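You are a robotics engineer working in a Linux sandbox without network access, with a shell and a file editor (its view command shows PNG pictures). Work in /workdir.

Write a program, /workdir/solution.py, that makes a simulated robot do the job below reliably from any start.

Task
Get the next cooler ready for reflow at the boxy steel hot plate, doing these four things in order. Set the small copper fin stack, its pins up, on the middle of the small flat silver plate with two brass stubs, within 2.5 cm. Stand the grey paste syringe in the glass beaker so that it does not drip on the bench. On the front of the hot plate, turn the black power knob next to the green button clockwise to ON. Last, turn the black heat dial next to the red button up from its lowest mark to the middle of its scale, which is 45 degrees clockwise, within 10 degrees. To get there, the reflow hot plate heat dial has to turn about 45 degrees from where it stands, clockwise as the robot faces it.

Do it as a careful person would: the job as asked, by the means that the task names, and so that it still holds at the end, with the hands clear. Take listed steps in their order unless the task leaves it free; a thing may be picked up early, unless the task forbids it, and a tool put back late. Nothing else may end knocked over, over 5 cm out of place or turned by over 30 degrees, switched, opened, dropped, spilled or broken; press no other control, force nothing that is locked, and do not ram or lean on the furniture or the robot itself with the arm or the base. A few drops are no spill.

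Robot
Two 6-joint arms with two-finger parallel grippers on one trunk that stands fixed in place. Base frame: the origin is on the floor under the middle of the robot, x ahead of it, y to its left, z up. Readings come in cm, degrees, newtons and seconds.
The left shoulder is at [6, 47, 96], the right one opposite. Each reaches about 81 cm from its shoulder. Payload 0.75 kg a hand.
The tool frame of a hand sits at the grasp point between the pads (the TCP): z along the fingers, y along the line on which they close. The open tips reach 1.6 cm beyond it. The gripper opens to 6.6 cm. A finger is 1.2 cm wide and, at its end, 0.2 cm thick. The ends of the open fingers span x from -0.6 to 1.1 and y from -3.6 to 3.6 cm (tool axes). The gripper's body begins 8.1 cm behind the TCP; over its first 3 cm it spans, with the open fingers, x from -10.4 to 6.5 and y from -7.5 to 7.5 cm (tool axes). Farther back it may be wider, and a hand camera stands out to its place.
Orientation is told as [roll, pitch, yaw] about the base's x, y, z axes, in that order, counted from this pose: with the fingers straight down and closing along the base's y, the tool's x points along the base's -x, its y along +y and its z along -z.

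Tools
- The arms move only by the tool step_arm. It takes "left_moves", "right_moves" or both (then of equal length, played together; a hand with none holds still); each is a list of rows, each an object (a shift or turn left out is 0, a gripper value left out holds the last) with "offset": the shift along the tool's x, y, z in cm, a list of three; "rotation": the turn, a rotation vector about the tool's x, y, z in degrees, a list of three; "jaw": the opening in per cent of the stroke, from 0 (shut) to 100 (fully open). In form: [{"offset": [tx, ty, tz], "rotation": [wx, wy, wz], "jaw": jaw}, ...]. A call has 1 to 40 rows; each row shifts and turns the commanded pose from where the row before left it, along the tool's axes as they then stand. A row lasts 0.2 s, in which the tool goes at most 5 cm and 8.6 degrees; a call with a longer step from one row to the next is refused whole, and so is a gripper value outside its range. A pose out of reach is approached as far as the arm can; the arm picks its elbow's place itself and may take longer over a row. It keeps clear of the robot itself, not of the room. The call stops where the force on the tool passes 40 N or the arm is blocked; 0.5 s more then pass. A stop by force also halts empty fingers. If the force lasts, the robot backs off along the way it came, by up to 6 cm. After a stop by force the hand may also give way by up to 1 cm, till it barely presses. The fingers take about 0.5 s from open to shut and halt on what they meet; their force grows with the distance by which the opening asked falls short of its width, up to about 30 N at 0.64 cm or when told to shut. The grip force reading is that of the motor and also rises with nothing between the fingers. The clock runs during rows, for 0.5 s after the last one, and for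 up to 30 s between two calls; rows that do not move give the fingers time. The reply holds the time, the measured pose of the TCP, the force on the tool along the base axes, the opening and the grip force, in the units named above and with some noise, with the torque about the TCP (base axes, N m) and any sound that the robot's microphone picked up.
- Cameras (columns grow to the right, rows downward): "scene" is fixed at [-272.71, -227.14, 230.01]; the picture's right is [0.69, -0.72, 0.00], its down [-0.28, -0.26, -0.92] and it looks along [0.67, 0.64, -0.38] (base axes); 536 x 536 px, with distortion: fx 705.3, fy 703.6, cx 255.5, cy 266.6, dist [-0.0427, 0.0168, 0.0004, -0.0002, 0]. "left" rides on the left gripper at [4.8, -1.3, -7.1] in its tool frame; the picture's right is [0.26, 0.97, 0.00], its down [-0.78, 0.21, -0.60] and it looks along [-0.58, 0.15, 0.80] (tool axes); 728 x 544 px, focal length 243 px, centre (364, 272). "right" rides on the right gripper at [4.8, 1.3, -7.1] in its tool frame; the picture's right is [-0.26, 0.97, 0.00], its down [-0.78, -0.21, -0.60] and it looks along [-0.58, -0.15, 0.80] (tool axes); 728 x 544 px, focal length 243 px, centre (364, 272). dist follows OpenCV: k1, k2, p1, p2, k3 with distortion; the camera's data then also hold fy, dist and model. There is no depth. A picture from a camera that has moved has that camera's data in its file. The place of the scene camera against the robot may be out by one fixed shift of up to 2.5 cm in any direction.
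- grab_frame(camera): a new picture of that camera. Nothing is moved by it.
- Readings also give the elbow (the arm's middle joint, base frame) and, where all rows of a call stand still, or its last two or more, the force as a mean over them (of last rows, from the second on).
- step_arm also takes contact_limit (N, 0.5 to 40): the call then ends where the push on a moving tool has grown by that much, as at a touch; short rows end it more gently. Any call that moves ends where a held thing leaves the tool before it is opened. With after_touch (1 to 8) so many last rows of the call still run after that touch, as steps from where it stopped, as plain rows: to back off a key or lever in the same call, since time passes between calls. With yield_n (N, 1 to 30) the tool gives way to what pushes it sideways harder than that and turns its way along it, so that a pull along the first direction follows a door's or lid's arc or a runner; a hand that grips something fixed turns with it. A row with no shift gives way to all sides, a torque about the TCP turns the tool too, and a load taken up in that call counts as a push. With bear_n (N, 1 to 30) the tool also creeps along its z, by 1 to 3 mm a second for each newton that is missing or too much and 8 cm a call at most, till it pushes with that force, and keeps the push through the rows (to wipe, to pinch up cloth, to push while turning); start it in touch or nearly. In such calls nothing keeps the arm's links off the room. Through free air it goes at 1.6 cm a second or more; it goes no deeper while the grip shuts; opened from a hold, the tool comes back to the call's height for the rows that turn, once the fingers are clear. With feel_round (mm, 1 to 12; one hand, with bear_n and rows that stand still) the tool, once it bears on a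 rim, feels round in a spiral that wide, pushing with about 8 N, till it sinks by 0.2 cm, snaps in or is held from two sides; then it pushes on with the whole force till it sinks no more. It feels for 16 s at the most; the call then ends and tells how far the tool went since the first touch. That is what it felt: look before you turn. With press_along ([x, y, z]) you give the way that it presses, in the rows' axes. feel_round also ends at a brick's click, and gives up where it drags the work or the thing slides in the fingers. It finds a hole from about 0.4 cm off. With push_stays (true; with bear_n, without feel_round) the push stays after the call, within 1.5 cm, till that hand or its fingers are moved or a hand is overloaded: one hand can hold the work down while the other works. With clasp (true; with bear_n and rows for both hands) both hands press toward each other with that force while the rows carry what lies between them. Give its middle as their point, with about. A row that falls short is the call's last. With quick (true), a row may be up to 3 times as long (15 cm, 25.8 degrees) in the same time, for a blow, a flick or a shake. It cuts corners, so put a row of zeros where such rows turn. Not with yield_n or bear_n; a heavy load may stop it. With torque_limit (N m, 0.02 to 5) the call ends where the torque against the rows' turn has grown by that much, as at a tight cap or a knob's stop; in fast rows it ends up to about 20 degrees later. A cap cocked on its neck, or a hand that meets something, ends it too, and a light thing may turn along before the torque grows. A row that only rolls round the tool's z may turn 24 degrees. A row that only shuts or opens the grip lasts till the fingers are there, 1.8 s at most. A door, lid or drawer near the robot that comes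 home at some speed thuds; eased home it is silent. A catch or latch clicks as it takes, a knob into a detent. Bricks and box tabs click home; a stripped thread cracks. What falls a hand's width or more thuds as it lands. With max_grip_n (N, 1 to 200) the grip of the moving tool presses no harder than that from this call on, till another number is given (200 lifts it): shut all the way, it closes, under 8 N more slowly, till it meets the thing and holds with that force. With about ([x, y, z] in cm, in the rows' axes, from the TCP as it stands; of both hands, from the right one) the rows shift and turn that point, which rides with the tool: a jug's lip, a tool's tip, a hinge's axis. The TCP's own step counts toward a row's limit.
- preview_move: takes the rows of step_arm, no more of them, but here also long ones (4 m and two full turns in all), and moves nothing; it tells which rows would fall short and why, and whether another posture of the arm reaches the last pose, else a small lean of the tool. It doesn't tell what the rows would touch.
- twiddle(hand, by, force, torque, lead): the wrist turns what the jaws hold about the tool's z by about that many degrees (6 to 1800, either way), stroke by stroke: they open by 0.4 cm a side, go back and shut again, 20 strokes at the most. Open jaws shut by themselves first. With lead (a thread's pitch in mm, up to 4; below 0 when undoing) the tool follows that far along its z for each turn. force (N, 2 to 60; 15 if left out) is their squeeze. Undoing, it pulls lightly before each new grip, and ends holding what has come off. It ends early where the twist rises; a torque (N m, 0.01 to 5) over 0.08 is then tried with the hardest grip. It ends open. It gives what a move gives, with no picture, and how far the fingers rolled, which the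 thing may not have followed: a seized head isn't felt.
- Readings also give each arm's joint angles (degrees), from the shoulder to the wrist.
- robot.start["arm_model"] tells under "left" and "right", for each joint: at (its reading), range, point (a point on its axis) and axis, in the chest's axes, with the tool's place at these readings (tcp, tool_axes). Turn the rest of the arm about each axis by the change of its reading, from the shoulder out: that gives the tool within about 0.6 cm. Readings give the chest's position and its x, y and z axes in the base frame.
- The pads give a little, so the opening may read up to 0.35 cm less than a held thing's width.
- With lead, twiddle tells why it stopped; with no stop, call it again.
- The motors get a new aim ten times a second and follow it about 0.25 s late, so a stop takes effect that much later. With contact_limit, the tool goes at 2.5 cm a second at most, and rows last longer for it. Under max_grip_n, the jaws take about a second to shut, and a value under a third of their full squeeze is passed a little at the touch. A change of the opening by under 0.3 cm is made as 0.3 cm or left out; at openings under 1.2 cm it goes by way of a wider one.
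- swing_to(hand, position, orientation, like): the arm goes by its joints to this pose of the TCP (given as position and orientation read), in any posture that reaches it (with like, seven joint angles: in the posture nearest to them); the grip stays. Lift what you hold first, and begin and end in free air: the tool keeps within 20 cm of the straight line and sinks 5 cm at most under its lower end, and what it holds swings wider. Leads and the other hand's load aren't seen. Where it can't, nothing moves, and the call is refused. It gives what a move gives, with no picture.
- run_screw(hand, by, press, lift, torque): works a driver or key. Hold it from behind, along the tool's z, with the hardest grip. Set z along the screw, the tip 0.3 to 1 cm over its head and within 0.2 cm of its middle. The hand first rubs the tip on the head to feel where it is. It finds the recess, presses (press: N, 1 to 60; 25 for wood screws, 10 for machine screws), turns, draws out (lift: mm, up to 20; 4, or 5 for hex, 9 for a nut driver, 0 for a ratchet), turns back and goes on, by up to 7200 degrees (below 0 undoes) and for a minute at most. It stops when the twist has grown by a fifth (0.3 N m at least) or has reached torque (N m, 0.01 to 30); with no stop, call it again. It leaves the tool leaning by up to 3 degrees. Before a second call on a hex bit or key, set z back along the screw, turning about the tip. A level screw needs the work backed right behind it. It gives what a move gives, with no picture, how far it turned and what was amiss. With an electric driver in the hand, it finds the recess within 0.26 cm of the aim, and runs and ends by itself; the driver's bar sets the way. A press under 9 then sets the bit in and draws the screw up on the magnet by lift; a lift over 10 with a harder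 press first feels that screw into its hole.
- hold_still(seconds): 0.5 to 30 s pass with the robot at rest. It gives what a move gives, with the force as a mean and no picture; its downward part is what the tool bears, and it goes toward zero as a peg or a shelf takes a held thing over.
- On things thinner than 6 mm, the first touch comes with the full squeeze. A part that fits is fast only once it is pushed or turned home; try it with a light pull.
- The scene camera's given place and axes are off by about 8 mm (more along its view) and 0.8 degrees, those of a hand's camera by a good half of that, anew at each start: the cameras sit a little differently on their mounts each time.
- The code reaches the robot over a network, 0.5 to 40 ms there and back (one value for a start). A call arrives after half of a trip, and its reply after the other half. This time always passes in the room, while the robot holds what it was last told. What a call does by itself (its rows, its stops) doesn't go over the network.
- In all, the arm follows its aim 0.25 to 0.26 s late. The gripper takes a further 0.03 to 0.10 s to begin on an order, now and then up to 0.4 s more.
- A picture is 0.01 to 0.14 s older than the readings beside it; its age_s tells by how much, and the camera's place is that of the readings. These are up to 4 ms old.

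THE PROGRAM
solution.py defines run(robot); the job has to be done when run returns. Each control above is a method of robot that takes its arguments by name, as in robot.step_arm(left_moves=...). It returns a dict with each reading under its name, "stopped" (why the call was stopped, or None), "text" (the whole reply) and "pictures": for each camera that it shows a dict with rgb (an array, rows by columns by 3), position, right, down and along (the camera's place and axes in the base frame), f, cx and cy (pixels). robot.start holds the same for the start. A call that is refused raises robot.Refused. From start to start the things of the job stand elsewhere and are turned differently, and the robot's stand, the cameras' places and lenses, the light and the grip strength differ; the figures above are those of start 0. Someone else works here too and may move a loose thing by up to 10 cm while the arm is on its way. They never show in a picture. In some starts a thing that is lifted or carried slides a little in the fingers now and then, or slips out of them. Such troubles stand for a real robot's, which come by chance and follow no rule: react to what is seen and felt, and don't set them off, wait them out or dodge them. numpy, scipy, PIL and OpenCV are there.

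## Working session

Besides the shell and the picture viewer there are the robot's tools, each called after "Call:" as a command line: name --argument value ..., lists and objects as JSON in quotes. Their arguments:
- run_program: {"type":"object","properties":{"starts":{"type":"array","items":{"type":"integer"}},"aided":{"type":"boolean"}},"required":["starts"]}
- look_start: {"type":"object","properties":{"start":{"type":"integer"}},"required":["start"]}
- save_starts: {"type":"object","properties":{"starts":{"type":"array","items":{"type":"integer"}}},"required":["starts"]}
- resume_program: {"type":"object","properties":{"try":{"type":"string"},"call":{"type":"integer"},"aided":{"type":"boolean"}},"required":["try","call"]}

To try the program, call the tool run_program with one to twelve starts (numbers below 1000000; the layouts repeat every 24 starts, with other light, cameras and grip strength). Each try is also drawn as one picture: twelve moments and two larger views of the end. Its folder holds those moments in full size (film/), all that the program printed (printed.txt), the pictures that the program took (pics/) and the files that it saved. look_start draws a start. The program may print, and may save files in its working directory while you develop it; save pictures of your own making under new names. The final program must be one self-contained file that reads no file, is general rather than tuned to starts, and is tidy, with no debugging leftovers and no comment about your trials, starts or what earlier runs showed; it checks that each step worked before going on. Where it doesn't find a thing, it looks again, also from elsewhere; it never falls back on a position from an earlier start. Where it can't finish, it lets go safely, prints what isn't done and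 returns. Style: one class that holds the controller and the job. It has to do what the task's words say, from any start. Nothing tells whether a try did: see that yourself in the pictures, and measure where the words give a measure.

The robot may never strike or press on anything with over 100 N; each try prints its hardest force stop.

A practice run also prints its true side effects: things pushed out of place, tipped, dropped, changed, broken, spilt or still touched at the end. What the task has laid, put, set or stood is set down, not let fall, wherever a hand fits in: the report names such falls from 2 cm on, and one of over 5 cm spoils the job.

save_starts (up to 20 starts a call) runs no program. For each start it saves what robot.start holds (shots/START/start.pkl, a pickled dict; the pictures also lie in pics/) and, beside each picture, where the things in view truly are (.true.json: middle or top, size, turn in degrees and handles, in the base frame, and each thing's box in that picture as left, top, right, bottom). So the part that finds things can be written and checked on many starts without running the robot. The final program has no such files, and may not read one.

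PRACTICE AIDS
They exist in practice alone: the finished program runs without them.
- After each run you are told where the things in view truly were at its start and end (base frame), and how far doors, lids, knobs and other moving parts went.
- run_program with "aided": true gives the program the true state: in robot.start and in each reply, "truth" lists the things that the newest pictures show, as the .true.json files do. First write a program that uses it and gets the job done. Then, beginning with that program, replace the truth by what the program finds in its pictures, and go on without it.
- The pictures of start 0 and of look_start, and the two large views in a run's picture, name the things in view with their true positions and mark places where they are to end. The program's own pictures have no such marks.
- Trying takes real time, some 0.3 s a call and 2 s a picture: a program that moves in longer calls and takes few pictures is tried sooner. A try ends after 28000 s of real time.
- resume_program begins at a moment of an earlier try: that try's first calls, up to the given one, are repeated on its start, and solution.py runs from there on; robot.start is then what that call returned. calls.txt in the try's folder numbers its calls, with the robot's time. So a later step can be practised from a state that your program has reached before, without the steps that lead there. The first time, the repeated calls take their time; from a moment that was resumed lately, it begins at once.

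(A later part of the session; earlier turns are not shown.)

```bash
cd /workdir; ls; ls runs; cat kin.py; cat dev.py
```

```text
__pycache__
ana.py
dev.py
fing.py
fit1.py
fit2.py
kin.py
meas.py
mont.py
pics
runs
sfm.py
sheet.py
shots
solution.py
start0
summ.py
tmp
003_start0
004_start13
004_start5
004_start7
005_start13
006_start3
import numpy as np
from scipy.spatial.transform import Rotation as Rot
R0=np.diag([-1.,1,-1])
def R_of(rpy): return Rot.from_euler('xyz',rpy,degrees=True).as_matrix()@R0
def rpy_of(R): return Rot.from_matrix(R@R0).as_euler('xyz',degrees=True)
def rot(axis,deg): return Rot.from_rotvec(np.asarray(axis,float)/np.linalg.norm(axis)*np.radians(deg)).as_matrix()
def zero_model(m,chest):
    idx=[0,1,3,4,5,6]
    ax=np.array(m['axis'])[idx]; pt=np.array(m['point'])[idx]+chest; at=np.array(m['at'])[idx]
    p=np.array(m['tcp'])+chest; R=np.array(m['tool_axes']).T
    for i in range(5,-1,-1):
        Q=rot(ax[i],-at[i]); c=pt[i].copy()
        p=Q@(p-c)+c; R=Q@R
        for j in range(i+1,6): ax[j]=Q@ax[j]; pt[j]=Q@(pt[j]-c)+c
    return ax,pt,p,R
SH={'left':np.array([6,47,96.]),'right':np.array([6,-47,96.])}
SG={'left':-1,'right':1}
LO=np.array([-175,-104,2,-175,-105,-175.]);HI=np.array([175,70,178,175,126,175.])
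def Ry(a): a=np.radians(a);c,s=np.cos(a),np.sin(a);return np.array([[c,0,s],[0,1,0],[-s,0,c]])
def Rz(a): a=np.radians(a);c,s=np.cos(a),np.sin(a);return np.array([[c,-s,0],[s,c,0],[0,0,1]])
def Rx(a): a=np.radians(a);c,s=np.cos(a),np.sin(a);return np.array([[1,0,0],[0,c,-s],[0,s,c]])
def q6(r,h): return np.array(r[h+'_joint angles'])[[0,1,3,4,5,6]]
def fk(h,q):
    s=SG[h];A=Rz(s*q[0])@Ry(q[1]);B=A@Ry(q[2]);R=B@Rz(s*q[3])@Ry(q[4])@Rz(s*q[5])
    return SH[h]+A@[5.96,0,30]+B@[0,0,30]+R[:,2]*19.97,R
def ik(h,p,R):
    s=SG[h];w=p-R[:,2]*19.97-SH[h];a=np.degrees(np.arctan2(w[1],w[0]));r=np.hypot(w[0],w[1]);d=np.hypot(r,w[2])
    L=np.hypot(5.96,30);off=np.degrees(np.arctan2(5.96,30))
    c=(d*d-L*L-900)/(2*L*30)
    if abs(c)>1: return None
    e=np.arccos(c);q1=np.degrees(np.arctan2(r,w[2])-np.arctan2(30*np.sin(e),L+30*np.cos(e)))-off;q2=np.degrees(e)+off
    M=(Rz(a)@Ry(q1+q2)).T@R
    q4=np.degrees(np.arccos(np.clip(M[2,2],-1,1)));q3=np.degrees(np.arctan2(M[1,2],M[0,2]));q5=np.degrees(np.arctan2(M[2,1],-M[2,0]))
    return np.array([s*a,q1,q2,s*q3,q4,s*q5])
def ok(h,p,R,m=5):
    q=ik(h,np.array(p,float),R)
    return q is not None and (q>LO+m).all() and (q<HI-m).all() and q[2]>25 and q[4]>15
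import numpy as np, pickle, time
from kin import *
class X:
    def __init__(s,robot):
        s.r=robot; s.last=robot.start; s.log=[]; s.moves=[]
        s.cmd={h:s.pose(h) for h in('left','right')}
    def pose(s,h): return np.array(s.last[h+'_position'],float),R_of(s.last[h+'_orientation'])
    def go(s,h,p,R,jaw=None,step=3,still=2,say=False,**kw):
        if np.ndim(R)==1: R=R_of(R)
        p0,Ra=s.cmd[h]; p=np.array(p,float); Rb=R
        rv=Rot.from_matrix(Ra.T@Rb).as_rotvec()
        n=int(max(np.linalg.norm(p-p0)/step,np.degrees(np.linalg.norm(rv))/7))+1
        rows=[];R=Ra
        for i in range(n):
            row={'offset':(R.T@(p-p0)/n).tolist(),'rotation':np.degrees(rv/n).tolist()}
            if jaw is not None: row['jaw']=jaw
            rows.append(row); R=R@Rot.from_rotvec(rv/n).as_matrix()
        rows+=[{}]*still
        s.last=s.r.step_arm(**{h+'_moves':rows},**kw); s.cmd[h]=(p,Rb)
        s.moves.append((h,p,Rb,{k:v for k,v in s.last.items() if k!='pictures'}))
        if say or s.last['stopped']: print('go',h,p.round(2),rpy_of(Rb).round(1),'->',s.last[h+'_position'],s.last[h+'_orientation'],'F',s.last[h+'_ft_force'],'q',s.last[h+'_joint angles'],'w',s.last[h+'_grip_width'],s.last[h+'_finger_force'],s.last['stopped'])
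        if s.last['stopped']: print(s.last['text'][:400]); s.cmd[h]=s.pose(h)
        return s.last
    def exact(s,h,p,R,n=2,**kw):
        if np.ndim(R)==1: R=R_of(R)
        p=np.array(p,float)
        for i in range(n+1):
            m,M=s.pose(h); c,C=s.cmd[h]
            s.go(h,c+p-m,R@M.T@C,**kw)
    def pic(s,h,tag=''):
        r=s.r.grab_frame(camera=h)
        s.log.append(dict(h=h,tag=tag,pic=r['pictures'][h],truth=r.get('truth'),read={k:v for k,v in s.last.items() if k not in('pictures','truth')},cmd=s.cmd[h])); return r
    def save(s): pickle.dump(dict(log=s.log,moves=s.moves,start=s.r.start),open('log.pkl','wb'))
```

```bash
cd /workdir; cat ana.py meas.py summ.py sheet.py; python summ.py
```

```text
from sfm import *
from scipy.optimize import least_squares
def load(run):
    D=pickle.load(open(f'runs/{run}/log.pkl','rb'));S=pickle.load(open(f'runs/{run}/sfm.pkl','rb'));return D,S
def ortho(D,S,o,u,v,nu,nv,res,sel=None,minc=0.35):
    U,V=np.meshgrid(np.arange(nu)*res,np.arange(nv)*res);P=np.array(o)+U[...,None]*np.array(u)+V[...,None]*np.array(v);nrm=np.cross(u,v)
    ims=[]
    for i,l in enumerate(D['log']):
        if S['cnt'][i]<40 or (sel is not None and i not in sel): continue
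        Y=(P-S['C'][i])@S['Q'][i];x=(Y[...,0]/Y[...,2]*243.1+363.5).astype('f4');y=(Y[...,1]/Y[...,2]*243.1+271.5).astype('f4')
        im=np.maximum(cv2.remap(l['pic']['rgb'],x,y,cv2.INTER_CUBIC),1);m=cv2.remap(D['mask'][l['h']],x,y,0)>0
        d=P-S['C'][i];m&=(Y[...,2]>1)&(abs(d@nrm)/np.linalg.norm(d,axis=2)>minc);im[~m]=0;ims.append(im)
    ims=np.array(ims);ims.sort(0);z=(ims==0).sum(0,dtype='i2');return np.take_along_axis(ims,np.minimum((z+len(ims))//2,len(ims)-1)[None],0)[0]
def masks(D):
    D['mask']={}
    for h in('left','right'):
        g=np.array([l['pic']['rgb'].mean(2) for l in D['log'] if l['h']==h])
        D['mask'][h]=(~ni.binary_dilation(np.percentile(g,70,axis=0)<65,iterations=4)).astype(np.uint8)*255
MOUNT={'left':(np.array([4.8,-1.265,-7.08]),np.array([[0.256,-0.776,-0.577],[0.967,0.206,0.153],[0,-0.597,0.803]])),
 'right':(np.array([4.8,1.265,-7.08]),np.array([[-0.256,-0.776,-0.577],[0.967,-0.206,-0.153],[0,-0.597,0.803]]))}
for h in MOUNT:
    u,_,v=np.linalg.svd(MOUNT[h][1]);MOUNT[h]=(MOUNT[h][0],u@v)
def RV(v): return Rot.from_rotvec(np.radians(v)).as_matrix()
def frames(h,q):
    s=SG[h];A0=Rz(s*q[0]);A=A0@Ry(q[1]);B=A@Ry(q[2]);B2=B@Rz(s*q[3]);B3=B2@Ry(q[4]);R=B3@Rz(s*q[5])
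    e=SH[h]+A@[5.96,0,30];w=e+B@[0,0,30]
    return np.array([s*A0[:,2],A[:,1],B[:,1],s*B[:,2],B2[:,1],s*R[:,2]]),np.array([SH[h],SH[h],e,w,w,w]),R
def grav(h,q):
    ax,pt,R=frames(h,q)
    ms=[(1,pt[1]*.3+pt[2]*.7,.79),(2,pt[2]*.65+pt[3]*.35,.32),(3,pt[2]*.15+pt[3]*.85,.41),(4,pt[3]+R[:,2]*4.7,.115),(5,pt[3]+R@[-2.6,0,10.2],.6)]
    t=np.zeros(6)
    for j in range(6):
        for k,c,m in ms:
            if k>=j: t[j]+=ax[j]@np.cross((c-pt[j])/100,[0,0,-9.81*m])
    return t
def truecam(l,cal):
    h=l['h'];a=cal[:12] if h=='left' else cal[12:]
    C0,Q0=cam(l['pic']);R=Q0@MOUNT[h][1].T;p,R=fk(h,ik(h,C0-R@MOUNT[h][0],R)+a[:6]);return p+R@(MOUNT[h][0]+a[6:9]),R@MOUNT[h][1]@RV(a[9:12])
def rect(rgb,C,Q,o,u,v,w,hh,res,gam=.6,grid=1):
    U,V=np.meshgrid(np.arange(int(w/res))*res,np.arange(int(hh/res))*res);P=np.array(o)+U[...,None]*np.array(u)+V[...,None]*np.array(v)
    Y=(P-C)@Q;im=cv2.remap(rgb[:,:,::-1],(Y[...,0]/Y[...,2]*243.1+363.5).astype('f4'),(Y[...,1]/Y[...,2]*243.1+271.5).astype('f4'),cv2.INTER_CUBIC)
    im=(255*(im/255.)**gam).astype('u1')
    if grid:
        for a in np.arange(0,w,grid):
            for b in np.arange(0,hh,grid): cv2.circle(im,(int(round(a/res)),int(round(b/res))),1+(round(a/grid)%5==0 and round(b/grid)%5==0),(0,0,255),-1)
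    return im
from ana import *
F=243.1;C0=np.array([363.5,271.5])
def proj(C,Q,P):
    Y=(P-C)@Q;return Y[...,:2]/np.maximum(Y[...,2:],.5)*F+C0
def samp(img,p): return cv2.remap(img,p[...,0].astype('f4'),p[...,1].astype('f4'),cv2.INTER_LINEAR)
def search(img,free,p,n,reach,pol=1):
    t=np.arange(-reach-1,reach+1.01,.5);S=p[:,None]+t[None,:,None]*n[:,None];v=samp(img,S)
    g=(v[:,2:]-v[:,:-2]);g=g*np.reshape(pol,(-1,1)) if np.any(pol) else abs(g);ok=(samp(free,S)>.99).all(1)
    k=g[:,1:-1].argmax(1)+1;i=np.arange(len(k));a,b,c=g[i,k-1],g[i,k],g[i,k+1]
    d=t[k+1]+.5*np.clip(.5*(a-c)/np.minimum(a-2*b+c,-1e-6),-1,1)
    return d,b*(ok&(k>1)&(k<g.shape[1]-2))
def views(run,sel=None):
    D=pickle.load(open(f'runs/{run}/log.pkl','rb'));S=pickle.load(open(f'runs/{run}/sfm2.pkl','rb'));masks(D);V=[]
    for i,l in enumerate(D['log']):
        if S['cnt'][i]<45: continue
        V.append(dict(C=S['C'][i],Q=S['Q'][i],rgb=l['pic']['rgb'],g=cv2.GaussianBlur(cv2.cvtColor(l['pic']['rgb'],cv2.COLOR_RGB2GRAY).astype('f4'),(0,0),.7),free=D['mask'][l['h']].astype('f4')/255 if not V or V[-1]['h']!=l['h'] else V[-1]['free'],h=l['h']))
    return V,{t['name']:t for t in D['start']['truth']}
def linefit(V,a,b,side,reaches=(6,4,3,2,2),cond=None,thr=4):
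    """shift of the axis-parallel edge a-b in its two cross directions; side: direction of the brighter side"""
    a=np.array(a,float);b=np.array(b,float);t=(b-a)/np.linalg.norm(b-a);ax=np.linalg.svd(t[None])[2][1:];x=np.zeros(2)
    for r in reaches:
        J=[];R=[]
        for v in V:
            if cond and not cond(v['C']): continue
            P=a+np.linspace(.1,.9,12)[:,None]*(b-a)+x@ax;p=proj(v['C'],v['Q'],P);d=proj(v['C'],v['Q'],P+t*.1)-p
            n=np.c_[-d[:,1],d[:,0]]/(1e-9+np.linalg.norm(d,axis=1)[:,None]);n*=np.sign(((proj(v['C'],v['Q'],P+.1*np.array(side))-p)*n).sum(1))[:,None]
            e,s=search(v['g'],v['free'],p,n,r);g=s>thr
            J.append(np.stack([((proj(v['C'],v['Q'],P+.01*u)-p)*n).sum(1)*100 for u in ax],1)[g]);R.append(e[g])
        J=np.vstack(J);R=np.concatenate(R);o=least_squares(lambda d:J@d-R,[0,0],loss='cauchy',f_scale=r/5);x+=o.x
    return a+x@ax,len(R),np.median(abs(o.fun))
import json,glob,pickle,sys,os
for s in sorted(int(x) for x in os.listdir('shots')):
    d=pickle.load(open(f'shots/{s}/start.pkl','rb'))
    T={}
    for c in ['scene','left','right']:
        for t in json.load(open(f'shots/{s}/pics/000_{c}.true.json'))['things']:
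            T[t['name']]=t
    print('start',s,d['left_position'],d['right_position'],d['chest position'],d['left_orientation'],d['pictures']['left']['f'],d['pictures']['right']['f'],d['pictures']['left']['rgb'].shape)
    for n,t in T.items():
        if n=='force stand':continue
        print('   ',n,t['centre'],t.get('size',''),t.get('yaw',''),t.get('tilt',''),t.get('foot_top_z',''),t.get('axis',''),t.get('now',''))
import sys,cv2,numpy as np,glob,os
def sheet(files,out,cols=2,scale=1.0):
    ims=[]
    for f in files:
        im=cv2.imread(f)
        if 'scene' not in f and 'film' not in f: im=cv2.rotate(im,cv2.ROTATE_180)
        im=cv2.resize(im,(int(728*scale),int(544*scale)),interpolation=cv2.INTER_AREA)
        cv2.putText(im,os.path.basename(f)[:-4],(5,20),0,0.6,(0,255,255),2); ims.append(im)
    while len(ims)%cols: ims.append(ims[0]*0)
    cv2.imwrite(out,np.vstack([np.hstack(ims[i:i+cols]) for i in range(0,len(ims),cols)]))
if __name__=='__main__':
    run=sys.argv[1]; out=sys.argv[2]; cols=int(sys.argv[3]); sc=float(sys.argv[4])
    fs=[]
    for a in sys.argv[5:]: fs+=sorted(glob.glob(f'runs/{run}*/pics/{a}*.png'))
    sheet(fs,out,cols,sc)
start 0 [28.52, 5.6, 113.07] [27.61, -22.25, 113.26] [0.01, -0.01, 96.0] [0.7, 0.4, -0.1] 243.1 243.1 (544, 728, 3)
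    pasted fin stack [64.3, -15.5, 86.1] [8.0, 6.0, 2.3] -70.0 0 [85.0, 87.3]  
    dull cold plate [60.7, 8.8, 85.7] [11.8, 7.0, 1.4] 129.0 0 [85.0, 86.4]  
    paste syringe [50.8, -8.1, 85.9] [10.6, 1.8, 1.8] -162.0 0 [85.0, 86.8]  
    glass beaker [45.6, -28.1, 89.7] [7.5, 7.1, 9.5] 90.0 0 [85.0, 94.5]  
    reflow hot plate power switch [66.8, -5.2, 89.8]     [1.0, 0.0, 0.0] 0.0
    reflow hot plate heat dial [66.8, -25.8, 91.0]     [1.0, 0.0, 0.0] 0.0
start 1 [27.19, 10.19, 113.11] [29.64, -19.53, 113.18] [0.01, -0.02, 96.01] [0.6, 0.2, 0.0] 243.1 243.1 (544, 728, 3)
    pasted fin stack [58.9, -9.0, 86.1] [8.0, 6.0, 2.3] -33.0 0 [85.0, 87.3]  
    dull cold plate [49.2, 14.0, 85.7] [11.8, 7.0, 1.4] 54.0 0 [85.0, 86.4]  
    paste syringe [45.2, -16.8, 85.9] [10.6, 1.8, 1.8] 10.0 0 [85.0, 86.8]  
    glass beaker [45.0, -23.9, 89.7] [7.5, 7.1, 9.5] 90.0 0 [85.0, 94.5]  
    reflow hot plate power switch [66.8, 4.8, 89.8]     [1.0, 0.0, 0.0] 0.0
    reflow hot plate heat dial [66.8, -15.8, 91.0]     [1.0, 0.0, 0.0] 0.0
    contact thermometer [52.5, -36.3, 86.2] [21.0, 4.0, 2.4] 70.0 0 [85.0, 87.4]  
start 2 [29.99, 46.96, 115.8] [31.35, -27.74, 113.25] [-0.01, -0.02, 96.0] [0.0, 0.4, 0.0] 243.1 243.1 (544, 728, 3)
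    pasted fin stack [47.8, -26.6, 86.1] [8.0, 6.0, 2.3] -170.0 0 [85.0, 87.3]  
    dull cold plate [43.2, 5.6, 85.7] [11.8, 7.0, 1.4] -73.0 0 [85.0, 86.4]  
    paste syringe [35.6, -12.7, 85.9] [10.6, 1.8, 1.8] 141.0 0 [85.0, 86.8]  
    glass beaker [35.0, -29.7, 89.7] [7.5, 7.1, 9.5] 90.0 0 [85.0, 94.5]  
    reflow hot plate power switch [56.8, -5.2, 89.8]     [1.0, 0.0, 0.0] 0.0
    reflow hot plate heat dial [56.8, -25.8, 91.0]     [1.0, 0.0, 0.0] 0.0
    new filter cartridge [45.0, 42.0, 87.0] [16.0, 12.0, 4.0] -87.0 0 [85.0, 89.0]  
    contact thermometer [42.5, -42.1, 86.2] [21.0, 4.0, 2.4] 70.0 0 [85.0, 87.4]  
    reflow hot plate stop button [57.4, -18.4, 89.8]     [1.0, 0.0, 0.0] -0.0
    fume extractor filter door [63.2, 39.5, 100.6]     [0.0, 0.0, -1.0] 0.0
    unbrazed chamber [44.1, 68.5, 85.2] [12.0, 7.0, 0.4] -85.0 0 [85.0, 85.4]  
    fume extractor power switch [62.8, 46.0, 91.0]     [1.0, 0.0, 0.0] 0.0
start 3 [26.66, 11.54, 113.12] [28.1, -7.32, 113.06] [0.0, -0.0, 96.0] [0.6, 0.3, 0.0] 243.1 243.1 (544, 728, 3)
    pasted fin stack [51.8, -3.8, 86.1] [8.0, 6.0, 2.3] 134.0 0 [85.0, 87.3]  
    dull cold plate [44.1, 20.8, 85.7] [11.8, 7.0, 1.4] 15.0 0 [85.0, 86.4]  
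    paste syringe [32.8, 2.9, 85.9] [10.6, 1.8, 1.8] 100.0 0 [85.0, 86.8]  
    glass beaker [31.4, -12.9, 89.7] [7.5, 7.1, 9.5] 86.0 0 [85.0, 94.5]  
    reflow hot plate power switch [56.8, 14.8, 89.8]     [1.0, 0.0, 0.0] 0.0
    reflow hot plate heat dial [56.8, -5.8, 91.0]     [1.0, 0.0, 0.0] 0.0
    contact thermometer [42.5, -27.1, 86.2] [21.0, 4.0, 2.4] 70.0 0 [85.0, 87.4]  
    reflow hot plate start button [57.3, 7.2, 89.8]     [1.0, 0.0, 0.0] -0.0
    reflow hot plate stop button [57.3, 1.6, 89.8]     [1.0, 0.0, 0.0] -0.0
start 4 [30.49, 18.08, 116.22] [27.73, -8.29, 113.09] [0.01, -0.01, 95.99] [0.4, 0.5, 0.0] 243.1 243.1 (544, 728, 3)
    pasted fin stack [53.9, 0.1, 86.1] [8.0, 6.0, 2.3] 15.0 0 [85.0, 87.3]  
    dull cold plate [38.3, 13.7, 85.7] [11.8, 7.0, 1.4] -132.0 0 [85.0, 86.4]  
    paste syringe [37.4, -3.3, 85.9] [10.6, 1.8, 1.8] -79.0 0 [85.0, 86.8]  
    glass beaker [45.0, -9.6, 89.7] [7.5, 7.1, 9.5] 90.0 0 [85.0, 94.5]  
    reflow hot plate power switch [56.8, 14.8, 89.8]     [1.0, 0.0, 0.0] 0.0
    reflow hot plate heat dial [56.8, -5.8, 91.0]     [1.0, 0.0, 0.0] 0.0
    contact thermometer [42.5, -26.5, 86.2] [21.0, 4.0, 2.4] 70.0 0 [85.0, 87.4]  
    reflow hot plate stop button [57.3, 1.6, 89.8]     [1.0, 0.0, 0.0] -0.0
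    reflow hot plate start button [57.3, 7.3, 89.8]     [1.0, 0.0, 0.0] -0.0
start 5 [26.5, 11.85, 113.13] [26.43, -11.79, 113.13] [0.0, -0.01, 96.01] [0.6, 0.3, -0.1] 243.1 243.1 (544, 728, 3)
    pasted fin stack [47.8, -6.9, 86.1] [8.0, 6.0, 2.3] 97.0 0 [85.0, 87.3]  
    dull cold plate [48.7, 16.9, 85.7] [11.8, 7.0, 1.4] 161.0 0 [85.0, 86.4]  
    paste syringe [34.7, 4.1, 85.9] [10.6, 1.8, 1.8] -118.0 0 [85.0, 86.8]  
    glass beaker [33.9, -8.7, 89.7] [7.5, 7.1, 9.5] -59.0 0 [85.0, 94.5]  
    reflow hot plate power switch [56.8, 4.8, 89.8]     [1.0, 0.0, 0.0] 0.0
    reflow hot plate heat dial [56.8, -15.8, 91.0]     [1.0, 0.0, 0.0] 0.0
    reflow hot plate stop button [57.3, -8.4, 89.8]     [1.0, 0.0, 0.0] -0.0
    reflow hot plate start button [57.3, -2.8, 89.8]     [1.0, 0.0, 0.0] -0.0
    contact thermometer [50.8, -28.6, 86.2] [21.0, 4.0, 2.4] 70.0 0 [85.0, 87.4]  
start 6 [27.1, 10.49, 113.13] [27.16, -10.17, 113.09] [-0.0, -0.01, 95.97] [0.6, 0.3, 0.0] 243.1 243.1 (544, 728, 3)
    pasted fin stack [36.3, -2.2, 86.1] [8.0, 6.0, 2.3] 90.0 0 [85.0, 87.3]  
    dull cold plate [55.7, 17.4, 85.7] [11.8, 7.0, 1.4] 50.0 0 [85.0, 86.4]  
    paste syringe [50.8, -10.6, 85.9] [10.6, 1.8, 1.8] -116.0 0 [85.0, 86.8]  
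    glass beaker [40.0, -15.6, 89.7] [7.5, 7.1, 9.5] 90.0 0 [85.0, 94.5]  
    reflow hot plate power switch [61.8, 9.8, 89.8]     [1.0, 0.0, 0.0] 0.0
    reflow hot plate heat dial [61.8, -10.8, 91.0]     [1.0, 0.0, 0.0] 0.0
    contact thermometer [47.5, -28.0, 86.2] [21.0, 4.0, 2.4] 70.0 0 [85.0, 87.4]  
    reflow hot plate stop button [62.3, -3.4, 89.8]     [1.0, 0.0, 0.0] -0.0
    reflow hot plate start button [62.3, 2.2, 89.8]     [1.0, 0.0, 0.0] -0.0
start 7 [25.83, 13.17, 113.16] [26.82, -10.94, 113.05] [-0.01, -0.0, 95.99] [0.5, 0.2, 0.0] 243.1 243.1 (544, 728, 3)
    pasted fin stack [50.0, -5.1, 86.1] [8.0, 6.0, 2.3] 11.0 0 [85.0, 87.3]  
    dull cold plate [53.2, 6.7, 85.7] [11.8, 7.0, 1.4] -6.0 0 [85.0, 86.4]  
    paste syringe [42.9, 5.1, 85.9] [10.6, 1.8, 1.8] 93.0 0 [85.0, 86.8]  
    glass beaker [36.9, -17.6, 89.7] [7.5, 7.1, 9.5] -88.0 0 [85.0, 94.5]  
    reflow hot plate power switch [61.8, 9.8, 89.8]     [1.0, 0.0, 0.0] 0.0
    reflow hot plate heat dial [61.8, -10.8, 91.0]     [1.0, 0.0, 0.0] 0.0
    contact thermometer [47.5, -31.6, 86.2] [21.0, 4.0, 2.4] 70.0 0 [85.0, 87.4]  
    reflow hot plate stop button [62.4, -3.4, 89.8]     [1.0, 0.0, 0.0] -0.0
    reflow hot plate start button [62.3, 2.3, 89.8]     [1.0, 0.0, 0.0] -0.0
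start 8 [26.89, 32.07, 116.96] [30.07, -47.01, 115.86] [-0.01, 0.01, 95.99] [0.3, 0.4, -0.2] 243.1 243.1 (544, 728, 3)
    pasted fin stack [54.9, 33.4, 86.1] [8.0, 6.0, 2.3] 0.0 0 [85.0, 87.3]  
    dull cold plate [55.1, 44.6, 85.7] [11.8, 7.0, 1.4] 166.0 0 [85.0, 86.4]  
    paste syringe [44.9, 36.5, 85.9] [10.6, 1.8, 1.8] 79.0 0 [85.0, 86.8]  
    glass beaker [39.3, 19.5, 89.7] [7.5, 7.1, 9.5] 175.0 0 [85.0, 94.5]  
    reflow hot plate power switch [61.8, 39.8, 89.8]     [1.0, 0.0, 0.0] 0.0
    reflow hot plate heat dial [61.8, 19.2, 91.0]     [1.0, 0.0, 0.0] 0.0
    hand brush [47.0, -72.0, 88.9] [28.4, 3.6, 7.8] -85.0 0 [85.0, 92.8]  
    reflow hot plate start button [62.3, 32.2, 89.8]     [1.0, 0.0, 0.0] -0.0
    reflow hot plate stop button [62.3, 26.6, 89.8]     [1.0, 0.0, 0.0] -0.0
start 9 [30.42, 18.18, 113.17] [28.06, -7.51, 113.11] [-0.0, -0.02, 96.0] [0.6, 0.4, -0.1] 243.1 243.1 (544, 728, 3)
    pasted fin stack [54.3, 9.9, 86.1] [8.0, 6.0, 2.3] -179.0 0 [85.0, 87.3]  
    dull cold plate [40.1, 20.4, 85.7] [11.8, 7.0, 1.4] 157.0 0 [85.0, 86.4]  
    paste syringe [37.3, 12.2, 85.9] [10.6, 1.8, 1.8] 5.0 0 [85.0, 86.8]  
    glass beaker [43.4, -9.5, 89.7] [7.5, 7.1, 9.5] -94.0 0 [85.0, 94.5]  
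    reflow hot plate power switch [56.8, 14.8, 89.8]     [1.0, 0.0, 0.0] 0.0
    reflow hot plate heat dial [56.8, -5.8, 91.0]     [1.0, 0.0, 0.0] 0.0
    reflow hot plate start button [57.3, 7.2, 89.8]     [1.0, 0.0, 0.0] -0.0
    contact thermometer [42.5, -26.5, 86.2] [21.0, 4.0, 2.4] 70.0 0 [85.0, 87.4]  
    reflow hot plate stop button [57.3, 1.6, 89.8]     [1.0, 0.0, 0.0] -0.0
start 10 [28.13, 7.31, 113.04] [30.37, -18.27, 113.2] [0.0, 0.01, 96.0] [0.7, 0.3, 0.0] 243.1 243.1 (544, 728, 3)
    pasted fin stack [51.8, -1.5, 86.1] [8.0, 6.0, 2.3] -54.0 0 [85.0, 87.3]  
    dull cold plate [56.7, 13.1, 85.7] [11.8, 7.0, 1.4] 129.0 0 [85.0, 86.4]  
    paste syringe [40.7, 1.0, 85.9] [10.6, 1.8, 1.8] 121.0 0 [85.0, 86.8]  
    glass beaker [38.5, -21.7, 89.7] [7.5, 7.1, 9.5] -83.0 0 [85.0, 94.5]  
    reflow hot plate power switch [61.8, -0.2, 89.8]     [1.0, 0.0, 0.0] 0.0
    reflow hot plate heat dial [61.8, -20.8, 91.0]     [1.0, 0.0, 0.0] 0.0
    contact thermometer [52.0, -33.6, 86.2] [21.0, 4.0, 2.4] 70.0 0 [85.0, 87.4]  
    reflow hot plate stop button [62.4, -13.4, 89.8]     [1.0, 0.0, 0.0] -0.0
    reflow hot plate start button [62.4, -7.7, 89.8]     [1.0, 0.0, 0.0] -0.0
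start 11 [27.97, 7.75, 113.09] [27.0, -10.59, 113.09] [-0.01, -0.01, 95.98] [0.7, 0.3, -0.1] 243.1 243.1 (544, 728, 3)
    pasted fin stack [50.1, 1.4, 86.1] [8.0, 6.0, 2.3] -114.0 0 [85.0, 87.3]  
    dull cold plate [38.5, 11.9, 85.7] [11.8, 7.0, 1.4] 171.0 0 [85.0, 86.4]  
    paste syringe [35.6, -4.7, 85.9] [10.6, 1.8, 1.8] -47.0 0 [85.0, 86.8]  
    glass beaker [34.3, -20.9, 89.7] [7.5, 7.1, 9.5] 27.0 0 [85.0, 94.5]  
    reflow hot plate power switch [56.8, 4.8, 89.8]     [1.0, 0.0, 0.0] 0.0
    reflow hot plate heat dial [56.8, -15.8, 91.0]     [1.0, 0.0, 0.0] 0.0
    reflow hot plate stop button [57.3, -8.4, 89.8]     [1.0, 0.0, 0.0] -0.0
    reflow hot plate start button [57.3, -2.8, 89.8]     [1.0, 0.0, 0.0] -0.0
    contact thermometer [49.4, -28.6, 86.2] [21.0, 4.0, 2.4] 70.0 0 [85.0, 87.4]  
start 12 [30.0, 47.03, 115.87] [27.27, -22.71, 115.79] [-0.01, 0.01, 96.01] [0.0, 0.2, -0.1] 243.1 243.1 (544, 728, 3)
    pasted fin stack [49.8, -21.8, 86.1] [8.0, 6.0, 2.3] -80.0 0 [85.0, 87.3]  
    dull cold plate [51.4, 4.6, 85.7] [11.8, 7.0, 1.4] -27.0 0 [85.0, 86.4]  
    paste syringe [34.8, -10.9, 85.9] [10.6, 1.8, 1.8] 63.0 0 [85.0, 86.8]  
    glass beaker [31.6, -35.5, 89.7] [7.5, 7.1, 9.5] -174.0 0 [85.0, 94.5]  
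    reflow hot plate power switch [56.8, 4.8, 89.8]     [1.0, 0.0, 0.0] 0.0
    reflow hot plate heat dial [56.8, -15.8, 91.0]     [1.0, 0.0, 0.0] 0.0
    new filter cartridge [45.0, 52.0, 87.0] [16.0, 12.0, 4.0] -87.0 0 [85.0, 89.0]  
    fume extractor filter door [63.2, 49.5, 100.6]     [0.0, 0.0, -1.0] 0.0
    contact thermometer [42.5, -38.2, 86.2] [21.0, 4.0, 2.4] 70.0 0 [85.0, 87.4]  
    fume extractor power switch [62.8, 56.0, 91.0]     [1.0, 0.0, 0.0] 0.0
    reflow hot plate stop button [57.3, -8.4, 89.8]     [1.0, 0.0, 0.0] -0.0
start 13 [27.52, 9.32, 115.2] [27.36, -9.64, 113.03] [0.0, 0.01, 96.0] [0.6, 0.3, 0.0] 243.1 243.1 (544, 728, 3)
    pasted fin stack [50.3, 0.3, 86.1] [8.0, 6.0, 2.3] 153.0 0 [85.0, 87.3]  
    dull cold plate [41.0, 17.5, 85.7] [11.8, 7.0, 1.4] -104.0 0 [85.0, 86.4]  
    paste syringe [39.0, 3.3, 85.9] [10.6, 1.8, 1.8] -85.0 0 [85.0, 86.8]  
    glass beaker [42.3, -14.5, 89.7] [7.5, 7.1, 9.5] -104.0 0 [85.0, 94.5]  
    reflow hot plate power switch [56.8, 4.8, 89.8]     [1.0, 0.0, 0.0] 0.0
    reflow hot plate heat dial [56.8, -15.8, 91.0]     [1.0, 0.0, 0.0] 0.0
    reflow hot plate stop button [57.3, -8.4, 89.8]     [1.0, 0.0, 0.0] -0.0
    reflow hot plate start button [57.3, -2.8, 89.8]     [1.0, 0.0, 0.0] -0.0
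    contact thermometer [42.5, -31.8, 86.2] [21.0, 4.0, 2.4] 70.0 0 [85.0, 87.4]  
start 14 [27.29, 9.79, 113.14] [24.4, -66.57, 112.59] [-0.0, 0.01, 96.0] [0.5, 0.3, -0.1] 243.1 243.1 (544, 728, 3)
    pasted fin stack [51.8, -12.9, 86.1] [8.0, 6.0, 2.3] -69.0 0 [85.0, 87.3]  
    dull cold plate [40.1, 13.7, 85.7] [11.8, 7.0, 1.4] -130.0 0 [85.0, 86.4]  
    paste syringe [36.5, -1.1, 85.9] [10.6, 1.8, 1.8] -57.0 0 [85.0, 86.8]  
    glass beaker [35.3, -15.7, 89.7] [7.5, 7.1, 9.5] -156.0 0 [85.0, 94.5]  
    reflow hot plate power switch [56.8, 4.8, 89.8]     [1.0, 0.0, 0.0] 0.0
    reflow hot plate start button [57.3, -2.8, 89.8]     [1.0, 0.0, 0.0] -0.0
    contact thermometer [42.5, -33.5, 86.2] [21.0, 4.0, 2.4] 70.0 0 [85.0, 87.4]  
start 15 [27.97, 7.91, 113.09] [30.24, -18.52, 113.23] [-0.01, 0.0, 96.0] [0.6, 0.3, -0.1] 243.1 243.1 (544, 728, 3)
    pasted fin stack [60.9, -6.4, 86.1] [8.0, 6.0, 2.3] 145.0 0 [85.0, 87.3]  
    dull cold plate [52.9, 5.9, 85.7] [11.8, 7.0, 1.4] 17.0 0 [85.0, 86.4]  
    paste syringe [63.8, -20.2, 85.9] [10.6, 1.8, 1.8] -106.0 0 [85.0, 86.8]  
    glass beaker [44.7, -23.5, 89.7] [7.5, 7.1, 9.5] -68.0 0 [85.0, 94.5]  
    reflow hot plate power switch [66.8, -5.2, 89.8]     [1.0, 0.0, 0.0] 0.0
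    reflow hot plate heat dial [66.8, -25.8, 91.0]     [1.0, 0.0, 0.0] 0.0
    reflow hot plate stop button [67.3, -18.4, 89.8]     [1.0, 0.0, 0.0] -0.0
    reflow hot plate start button [67.3, -12.8, 89.8]     [1.0, 0.0, 0.0] -0.0
start 16 [26.44, 11.97, 113.11] [26.6, -11.53, 113.13] [0.02, -0.01, 96.01] [0.7, 0.4, 0.0] 243.1 243.1 (544, 728, 3)
    pasted fin stack [48.9, -1.7, 86.1] [8.0, 6.0, 2.3] 134.0 0 [85.0, 87.3]  
    dull cold plate [42.8, 12.0, 85.7] [11.8, 7.0, 1.4] -147.0 0 [85.0, 86.4]  
    paste syringe [33.3, -6.0, 85.9] [10.6, 1.8, 1.8] -174.0 0 [85.0, 86.8]  
    glass beaker [33.6, -19.5, 89.7] [7.5, 7.1, 9.5] 112.0 0 [85.0, 94.5]  
    reflow hot plate power switch [56.8, 4.8, 89.8]     [1.0, 0.0, 0.0] 0.0
    reflow hot plate heat dial [56.8, -15.8, 91.0]     [1.0, 0.0, 0.0] 0.0
    reflow hot plate stop button [57.3, -8.4, 89.8]     [1.0, 0.0, 0.0] -0.0
    contact thermometer [46.8, -28.6, 86.2] [21.0, 4.0, 2.4] 70.0 0 [85.0, 87.4]  
    reflow hot plate start button [57.3, -2.8, 89.8]     [1.0, 0.0, 0.0] -0.0
start 17 [30.04, 47.05, 115.83] [29.03, -20.32, 113.27] [0.02, 0.0, 96.01] [0.0, 0.4, 0.0] 243.1 243.1 (544, 728, 3)
    pasted fin stack [54.5, -17.6, 86.1] [8.0, 6.0, 2.3] 162.0 0 [85.0, 87.3]  
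    dull cold plate [46.9, 8.5, 85.7] [11.8, 7.0, 1.4] 173.0 0 [85.0, 86.4]  
    paste syringe [36.4, -18.6, 85.9] [10.6, 1.8, 1.8] 49.0 0 [85.0, 86.8]  
    glass beaker [40.0, -30.8, 89.7] [7.5, 7.1, 9.5] 90.0 0 [85.0, 94.5]  
    reflow hot plate power switch [61.8, -0.2, 89.8]     [1.0, 0.0, 0.0] 0.0
    reflow hot plate heat dial [61.8, -20.8, 91.0]     [1.0, 0.0, 0.0] 0.0
    new filter cartridge [50.0, 47.0, 87.0] [16.0, 12.0, 4.0] -87.0 0 [85.0, 89.0]  
    fume extractor filter door [68.2, 44.5, 100.6]     [0.0, 0.0, -1.0] 0.0
    reflow hot plate stop button [62.3, -13.4, 89.8]     [1.0, 0.0, 0.0] -0.0
    contact thermometer [47.5, -43.2, 86.2] [21.0, 4.0, 2.4] 70.0 0 [85.0, 87.4]  
    reflow hot plate start button [62.3, -7.8, 89.8]     [1.0, 0.0, 0.0] -0.0
start 18 [27.67, 8.79, 113.01] [30.32, -18.3, 113.19] [0.01, 0.01, 95.99] [0.7, 0.3, 0.0] 243.1 243.1 (544, 728, 3)
    pasted fin stack [54.2, 1.7, 86.1] [8.0, 6.0, 2.3] -69.0 0 [85.0, 87.3]  
    dull cold plate [39.1, 8.9, 85.7] [11.8, 7.0, 1.4] 19.0 0 [85.0, 86.4]  
    paste syringe [43.7, -5.6, 85.9] [10.6, 1.8, 1.8] 139.0 0 [85.0, 86.8]  
    glass beaker [34.1, -25.6, 89.7] [7.5, 7.1, 9.5] 103.0 0 [85.0, 94.5]  
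    reflow hot plate power switch [56.8, 4.8, 89.8]     [1.0, 0.0, 0.0] 0.0
    reflow hot plate heat dial [56.8, -15.8, 91.0]     [1.0, 0.0, 0.0] 0.0
    contact thermometer [50.1, -28.6, 86.2] [21.0, 4.0, 2.4] 70.0 0 [85.0, 87.4]  
    reflow hot plate stop button [57.4, -8.4, 89.8]     [1.0, 0.0, 0.0] -0.0
    reflow hot plate start button [57.4, -2.7, 89.8]     [1.0, 0.0, 0.0] -0.0
start 19 [27.25, 9.98, 113.07] [26.3, -12.24, 113.15] [-0.01, -0.01, 95.99] [0.7, 0.4, 0.1] 243.1 243.1 (544, 728, 3)
    pasted fin stack [57.3, -6.3, 86.1] [8.0, 6.0, 2.3] 71.0 0 [85.0, 87.3]  
    dull cold plate [46.6, 11.1, 85.7] [11.8, 7.0, 1.4] -77.0 0 [85.0, 86.4]  
    paste syringe [45.5, -7.6, 85.9] [10.6, 1.8, 1.8] -147.0 0 [85.0, 86.8]  
    glass beaker [42.0, -21.8, 89.7] [7.5, 7.1, 9.5] 156.0 0 [85.0, 94.5]  
    reflow hot plate power switch [61.8, 4.8, 89.8]     [1.0, 0.0, 0.0] 0.0
    reflow hot plate heat dial [61.8, -15.8, 91.0]     [1.0, 0.0, 0.0] 0.0
    reflow hot plate stop button [62.4, -8.4, 89.8]     [1.0, 0.0, 0.0] -0.0
    reflow hot plate start button [62.4, -2.7, 89.8]     [1.0, 0.0, 0.0] -0.0
    contact thermometer [55.9, -28.6, 86.2] [21.0, 4.0, 2.4] 70.0 0 [85.0, 87.4]  
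start 20 [31.38, 16.65, 113.2] [25.84, -13.19, 113.15] [-0.01, -0.02, 95.99] [0.4, 0.3, -0.1] 243.1 243.1 (544, 728, 3)
    pasted fin stack [55.8, -3.5, 86.1] [8.0, 6.0, 2.3] 108.0 0 [85.0, 87.3]  
    dull cold plate [53.4, 12.0, 85.7] [11.8, 7.0, 1.4] 129.0 0 [85.0, 86.4]  
    paste syringe [41.4, 4.5, 85.9] [10.6, 1.8, 1.8] -47.0 0 [85.0, 86.8]  
    glass beaker [42.0, -13.7, 89.7] [7.5, 7.1, 9.5] 81.0 0 [85.0, 94.5]  
    reflow hot plate power switch [61.8, 9.8, 89.8]     [1.0, 0.0, 0.0] 0.0
    reflow hot plate heat dial [61.8, -10.8, 91.0]     [1.0, 0.0, 0.0] 0.0
    reflow hot plate start button [62.3, 2.3, 89.8]     [1.0, 0.0, 0.0] -0.0
    contact thermometer [47.5, -33.7, 86.2] [21.0, 4.0, 2.4] 70.0 0 [85.0, 87.4]  
    reflow hot plate stop button [62.4, -3.4, 89.8]     [1.0, 0.0, 0.0] -0.0
start 21 [28.4, 6.12, 113.04] [28.45, -21.17, 115.35] [-0.01, 0.0, 96.01] [0.7, 0.3, -0.1] 243.1 243.1 (544, 728, 3)
    pasted fin stack [57.2, -7.8, 86.1] [8.0, 6.0, 2.3] 151.0 0 [85.0, 87.3]  
    dull cold plate [46.2, 10.1, 85.7] [11.8, 7.0, 1.4] 151.0 0 [85.0, 86.4]  
    paste syringe [38.5, -16.6, 85.9] [10.6, 1.8, 1.8] 144.0 0 [85.0, 86.8]  
    glass beaker [52.2, -22.1, 89.7] [7.5, 7.1, 9.5] -168.0 0 [85.0, 94.5]  
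    reflow hot plate power switch [61.8, -0.2, 89.8]     [1.0, 0.0, 0.0] 0.0
    reflow hot plate heat dial [61.8, -20.8, 91.0]     [1.0, 0.0, 0.0] 0.0
    contact thermometer [47.5, -40.1, 86.2] [21.0, 4.0, 2.4] 70.0 0 [85.0, 87.4]  
    reflow hot plate start button [62.3, -7.8, 89.8]     [1.0, 0.0, 0.0] -0.0
    reflow hot plate stop button [62.3, -13.4, 89.8]     [1.0, 0.0, 0.0] -0.0
start 22 [30.36, 18.32, 113.19] [30.04, -47.05, 115.78] [-0.02, -0.02, 96.01] [0.4, 0.5, -0.1] 243.1 243.1 (544, 728, 3)
    pasted fin stack [55.8, 14.8, 86.1] [8.0, 6.0, 2.3] 174.0 0 [85.0, 87.3]  
    dull cold plate [47.5, 28.7, 85.7] [11.8, 7.0, 1.4] 74.0 0 [85.0, 86.4]  
    paste syringe [38.6, 11.2, 85.9] [10.6, 1.8, 1.8] 84.0 0 [85.0, 86.8]  
    glass beaker [37.4, -11.9, 89.7] [7.5, 7.1, 9.5] -171.0 0 [85.0, 94.5]  
    reflow hot plate power switch [61.8, 19.8, 89.8]     [1.0, 0.0, 0.0] 0.0
    reflow hot plate heat dial [61.8, -0.8, 91.0]     [1.0, 0.0, 0.0] 0.0
    reflow hot plate start button [62.3, 12.2, 89.8]     [1.0, 0.0, 0.0] -0.0
    reflow hot plate stop button [62.3, 6.6, 89.8]     [1.0, 0.0, 0.0] -0.0
start 23 [26.76, 11.3, 113.09] [27.16, -10.16, 113.1] [0.0, 0.0, 96.0] [0.6, 0.3, 0.0] 243.1 243.1 (544, 728, 3)
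    pasted fin stack [50.1, -5.8, 86.1] [8.0, 6.0, 2.3] 43.0 0 [85.0, 87.3]  
    dull cold plate [55.1, 17.3, 85.7] [11.8, 7.0, 1.4] -27.0 0 [85.0, 86.4]  
    paste syringe [36.8, -2.9, 85.9] [10.6, 1.8, 1.8] 36.0 0 [85.0, 86.8]  
    glass beaker [40.0, -17.6, 89.7] [7.5, 7.1, 9.5] 90.0 0 [85.0, 94.5]  
    reflow hot plate power switch [61.8, 9.8, 89.8]     [1.0, 0.0, 0.0] 0.0
    reflow hot plate heat dial [61.8, -10.8, 91.0]     [1.0, 0.0, 0.0] 0.0
    contact thermometer [47.5, -30.0, 86.2] [21.0, 4.0, 2.4] 70.0 0 [85.0, 87.4]  
    reflow hot plate stop button [62.3, -3.4, 89.8]     [1.0, 0.0, 0.0] -0.0
    reflow hot plate start button [62.3, 2.2, 89.8]     [1.0, 0.0, 0.0] -0.0
```

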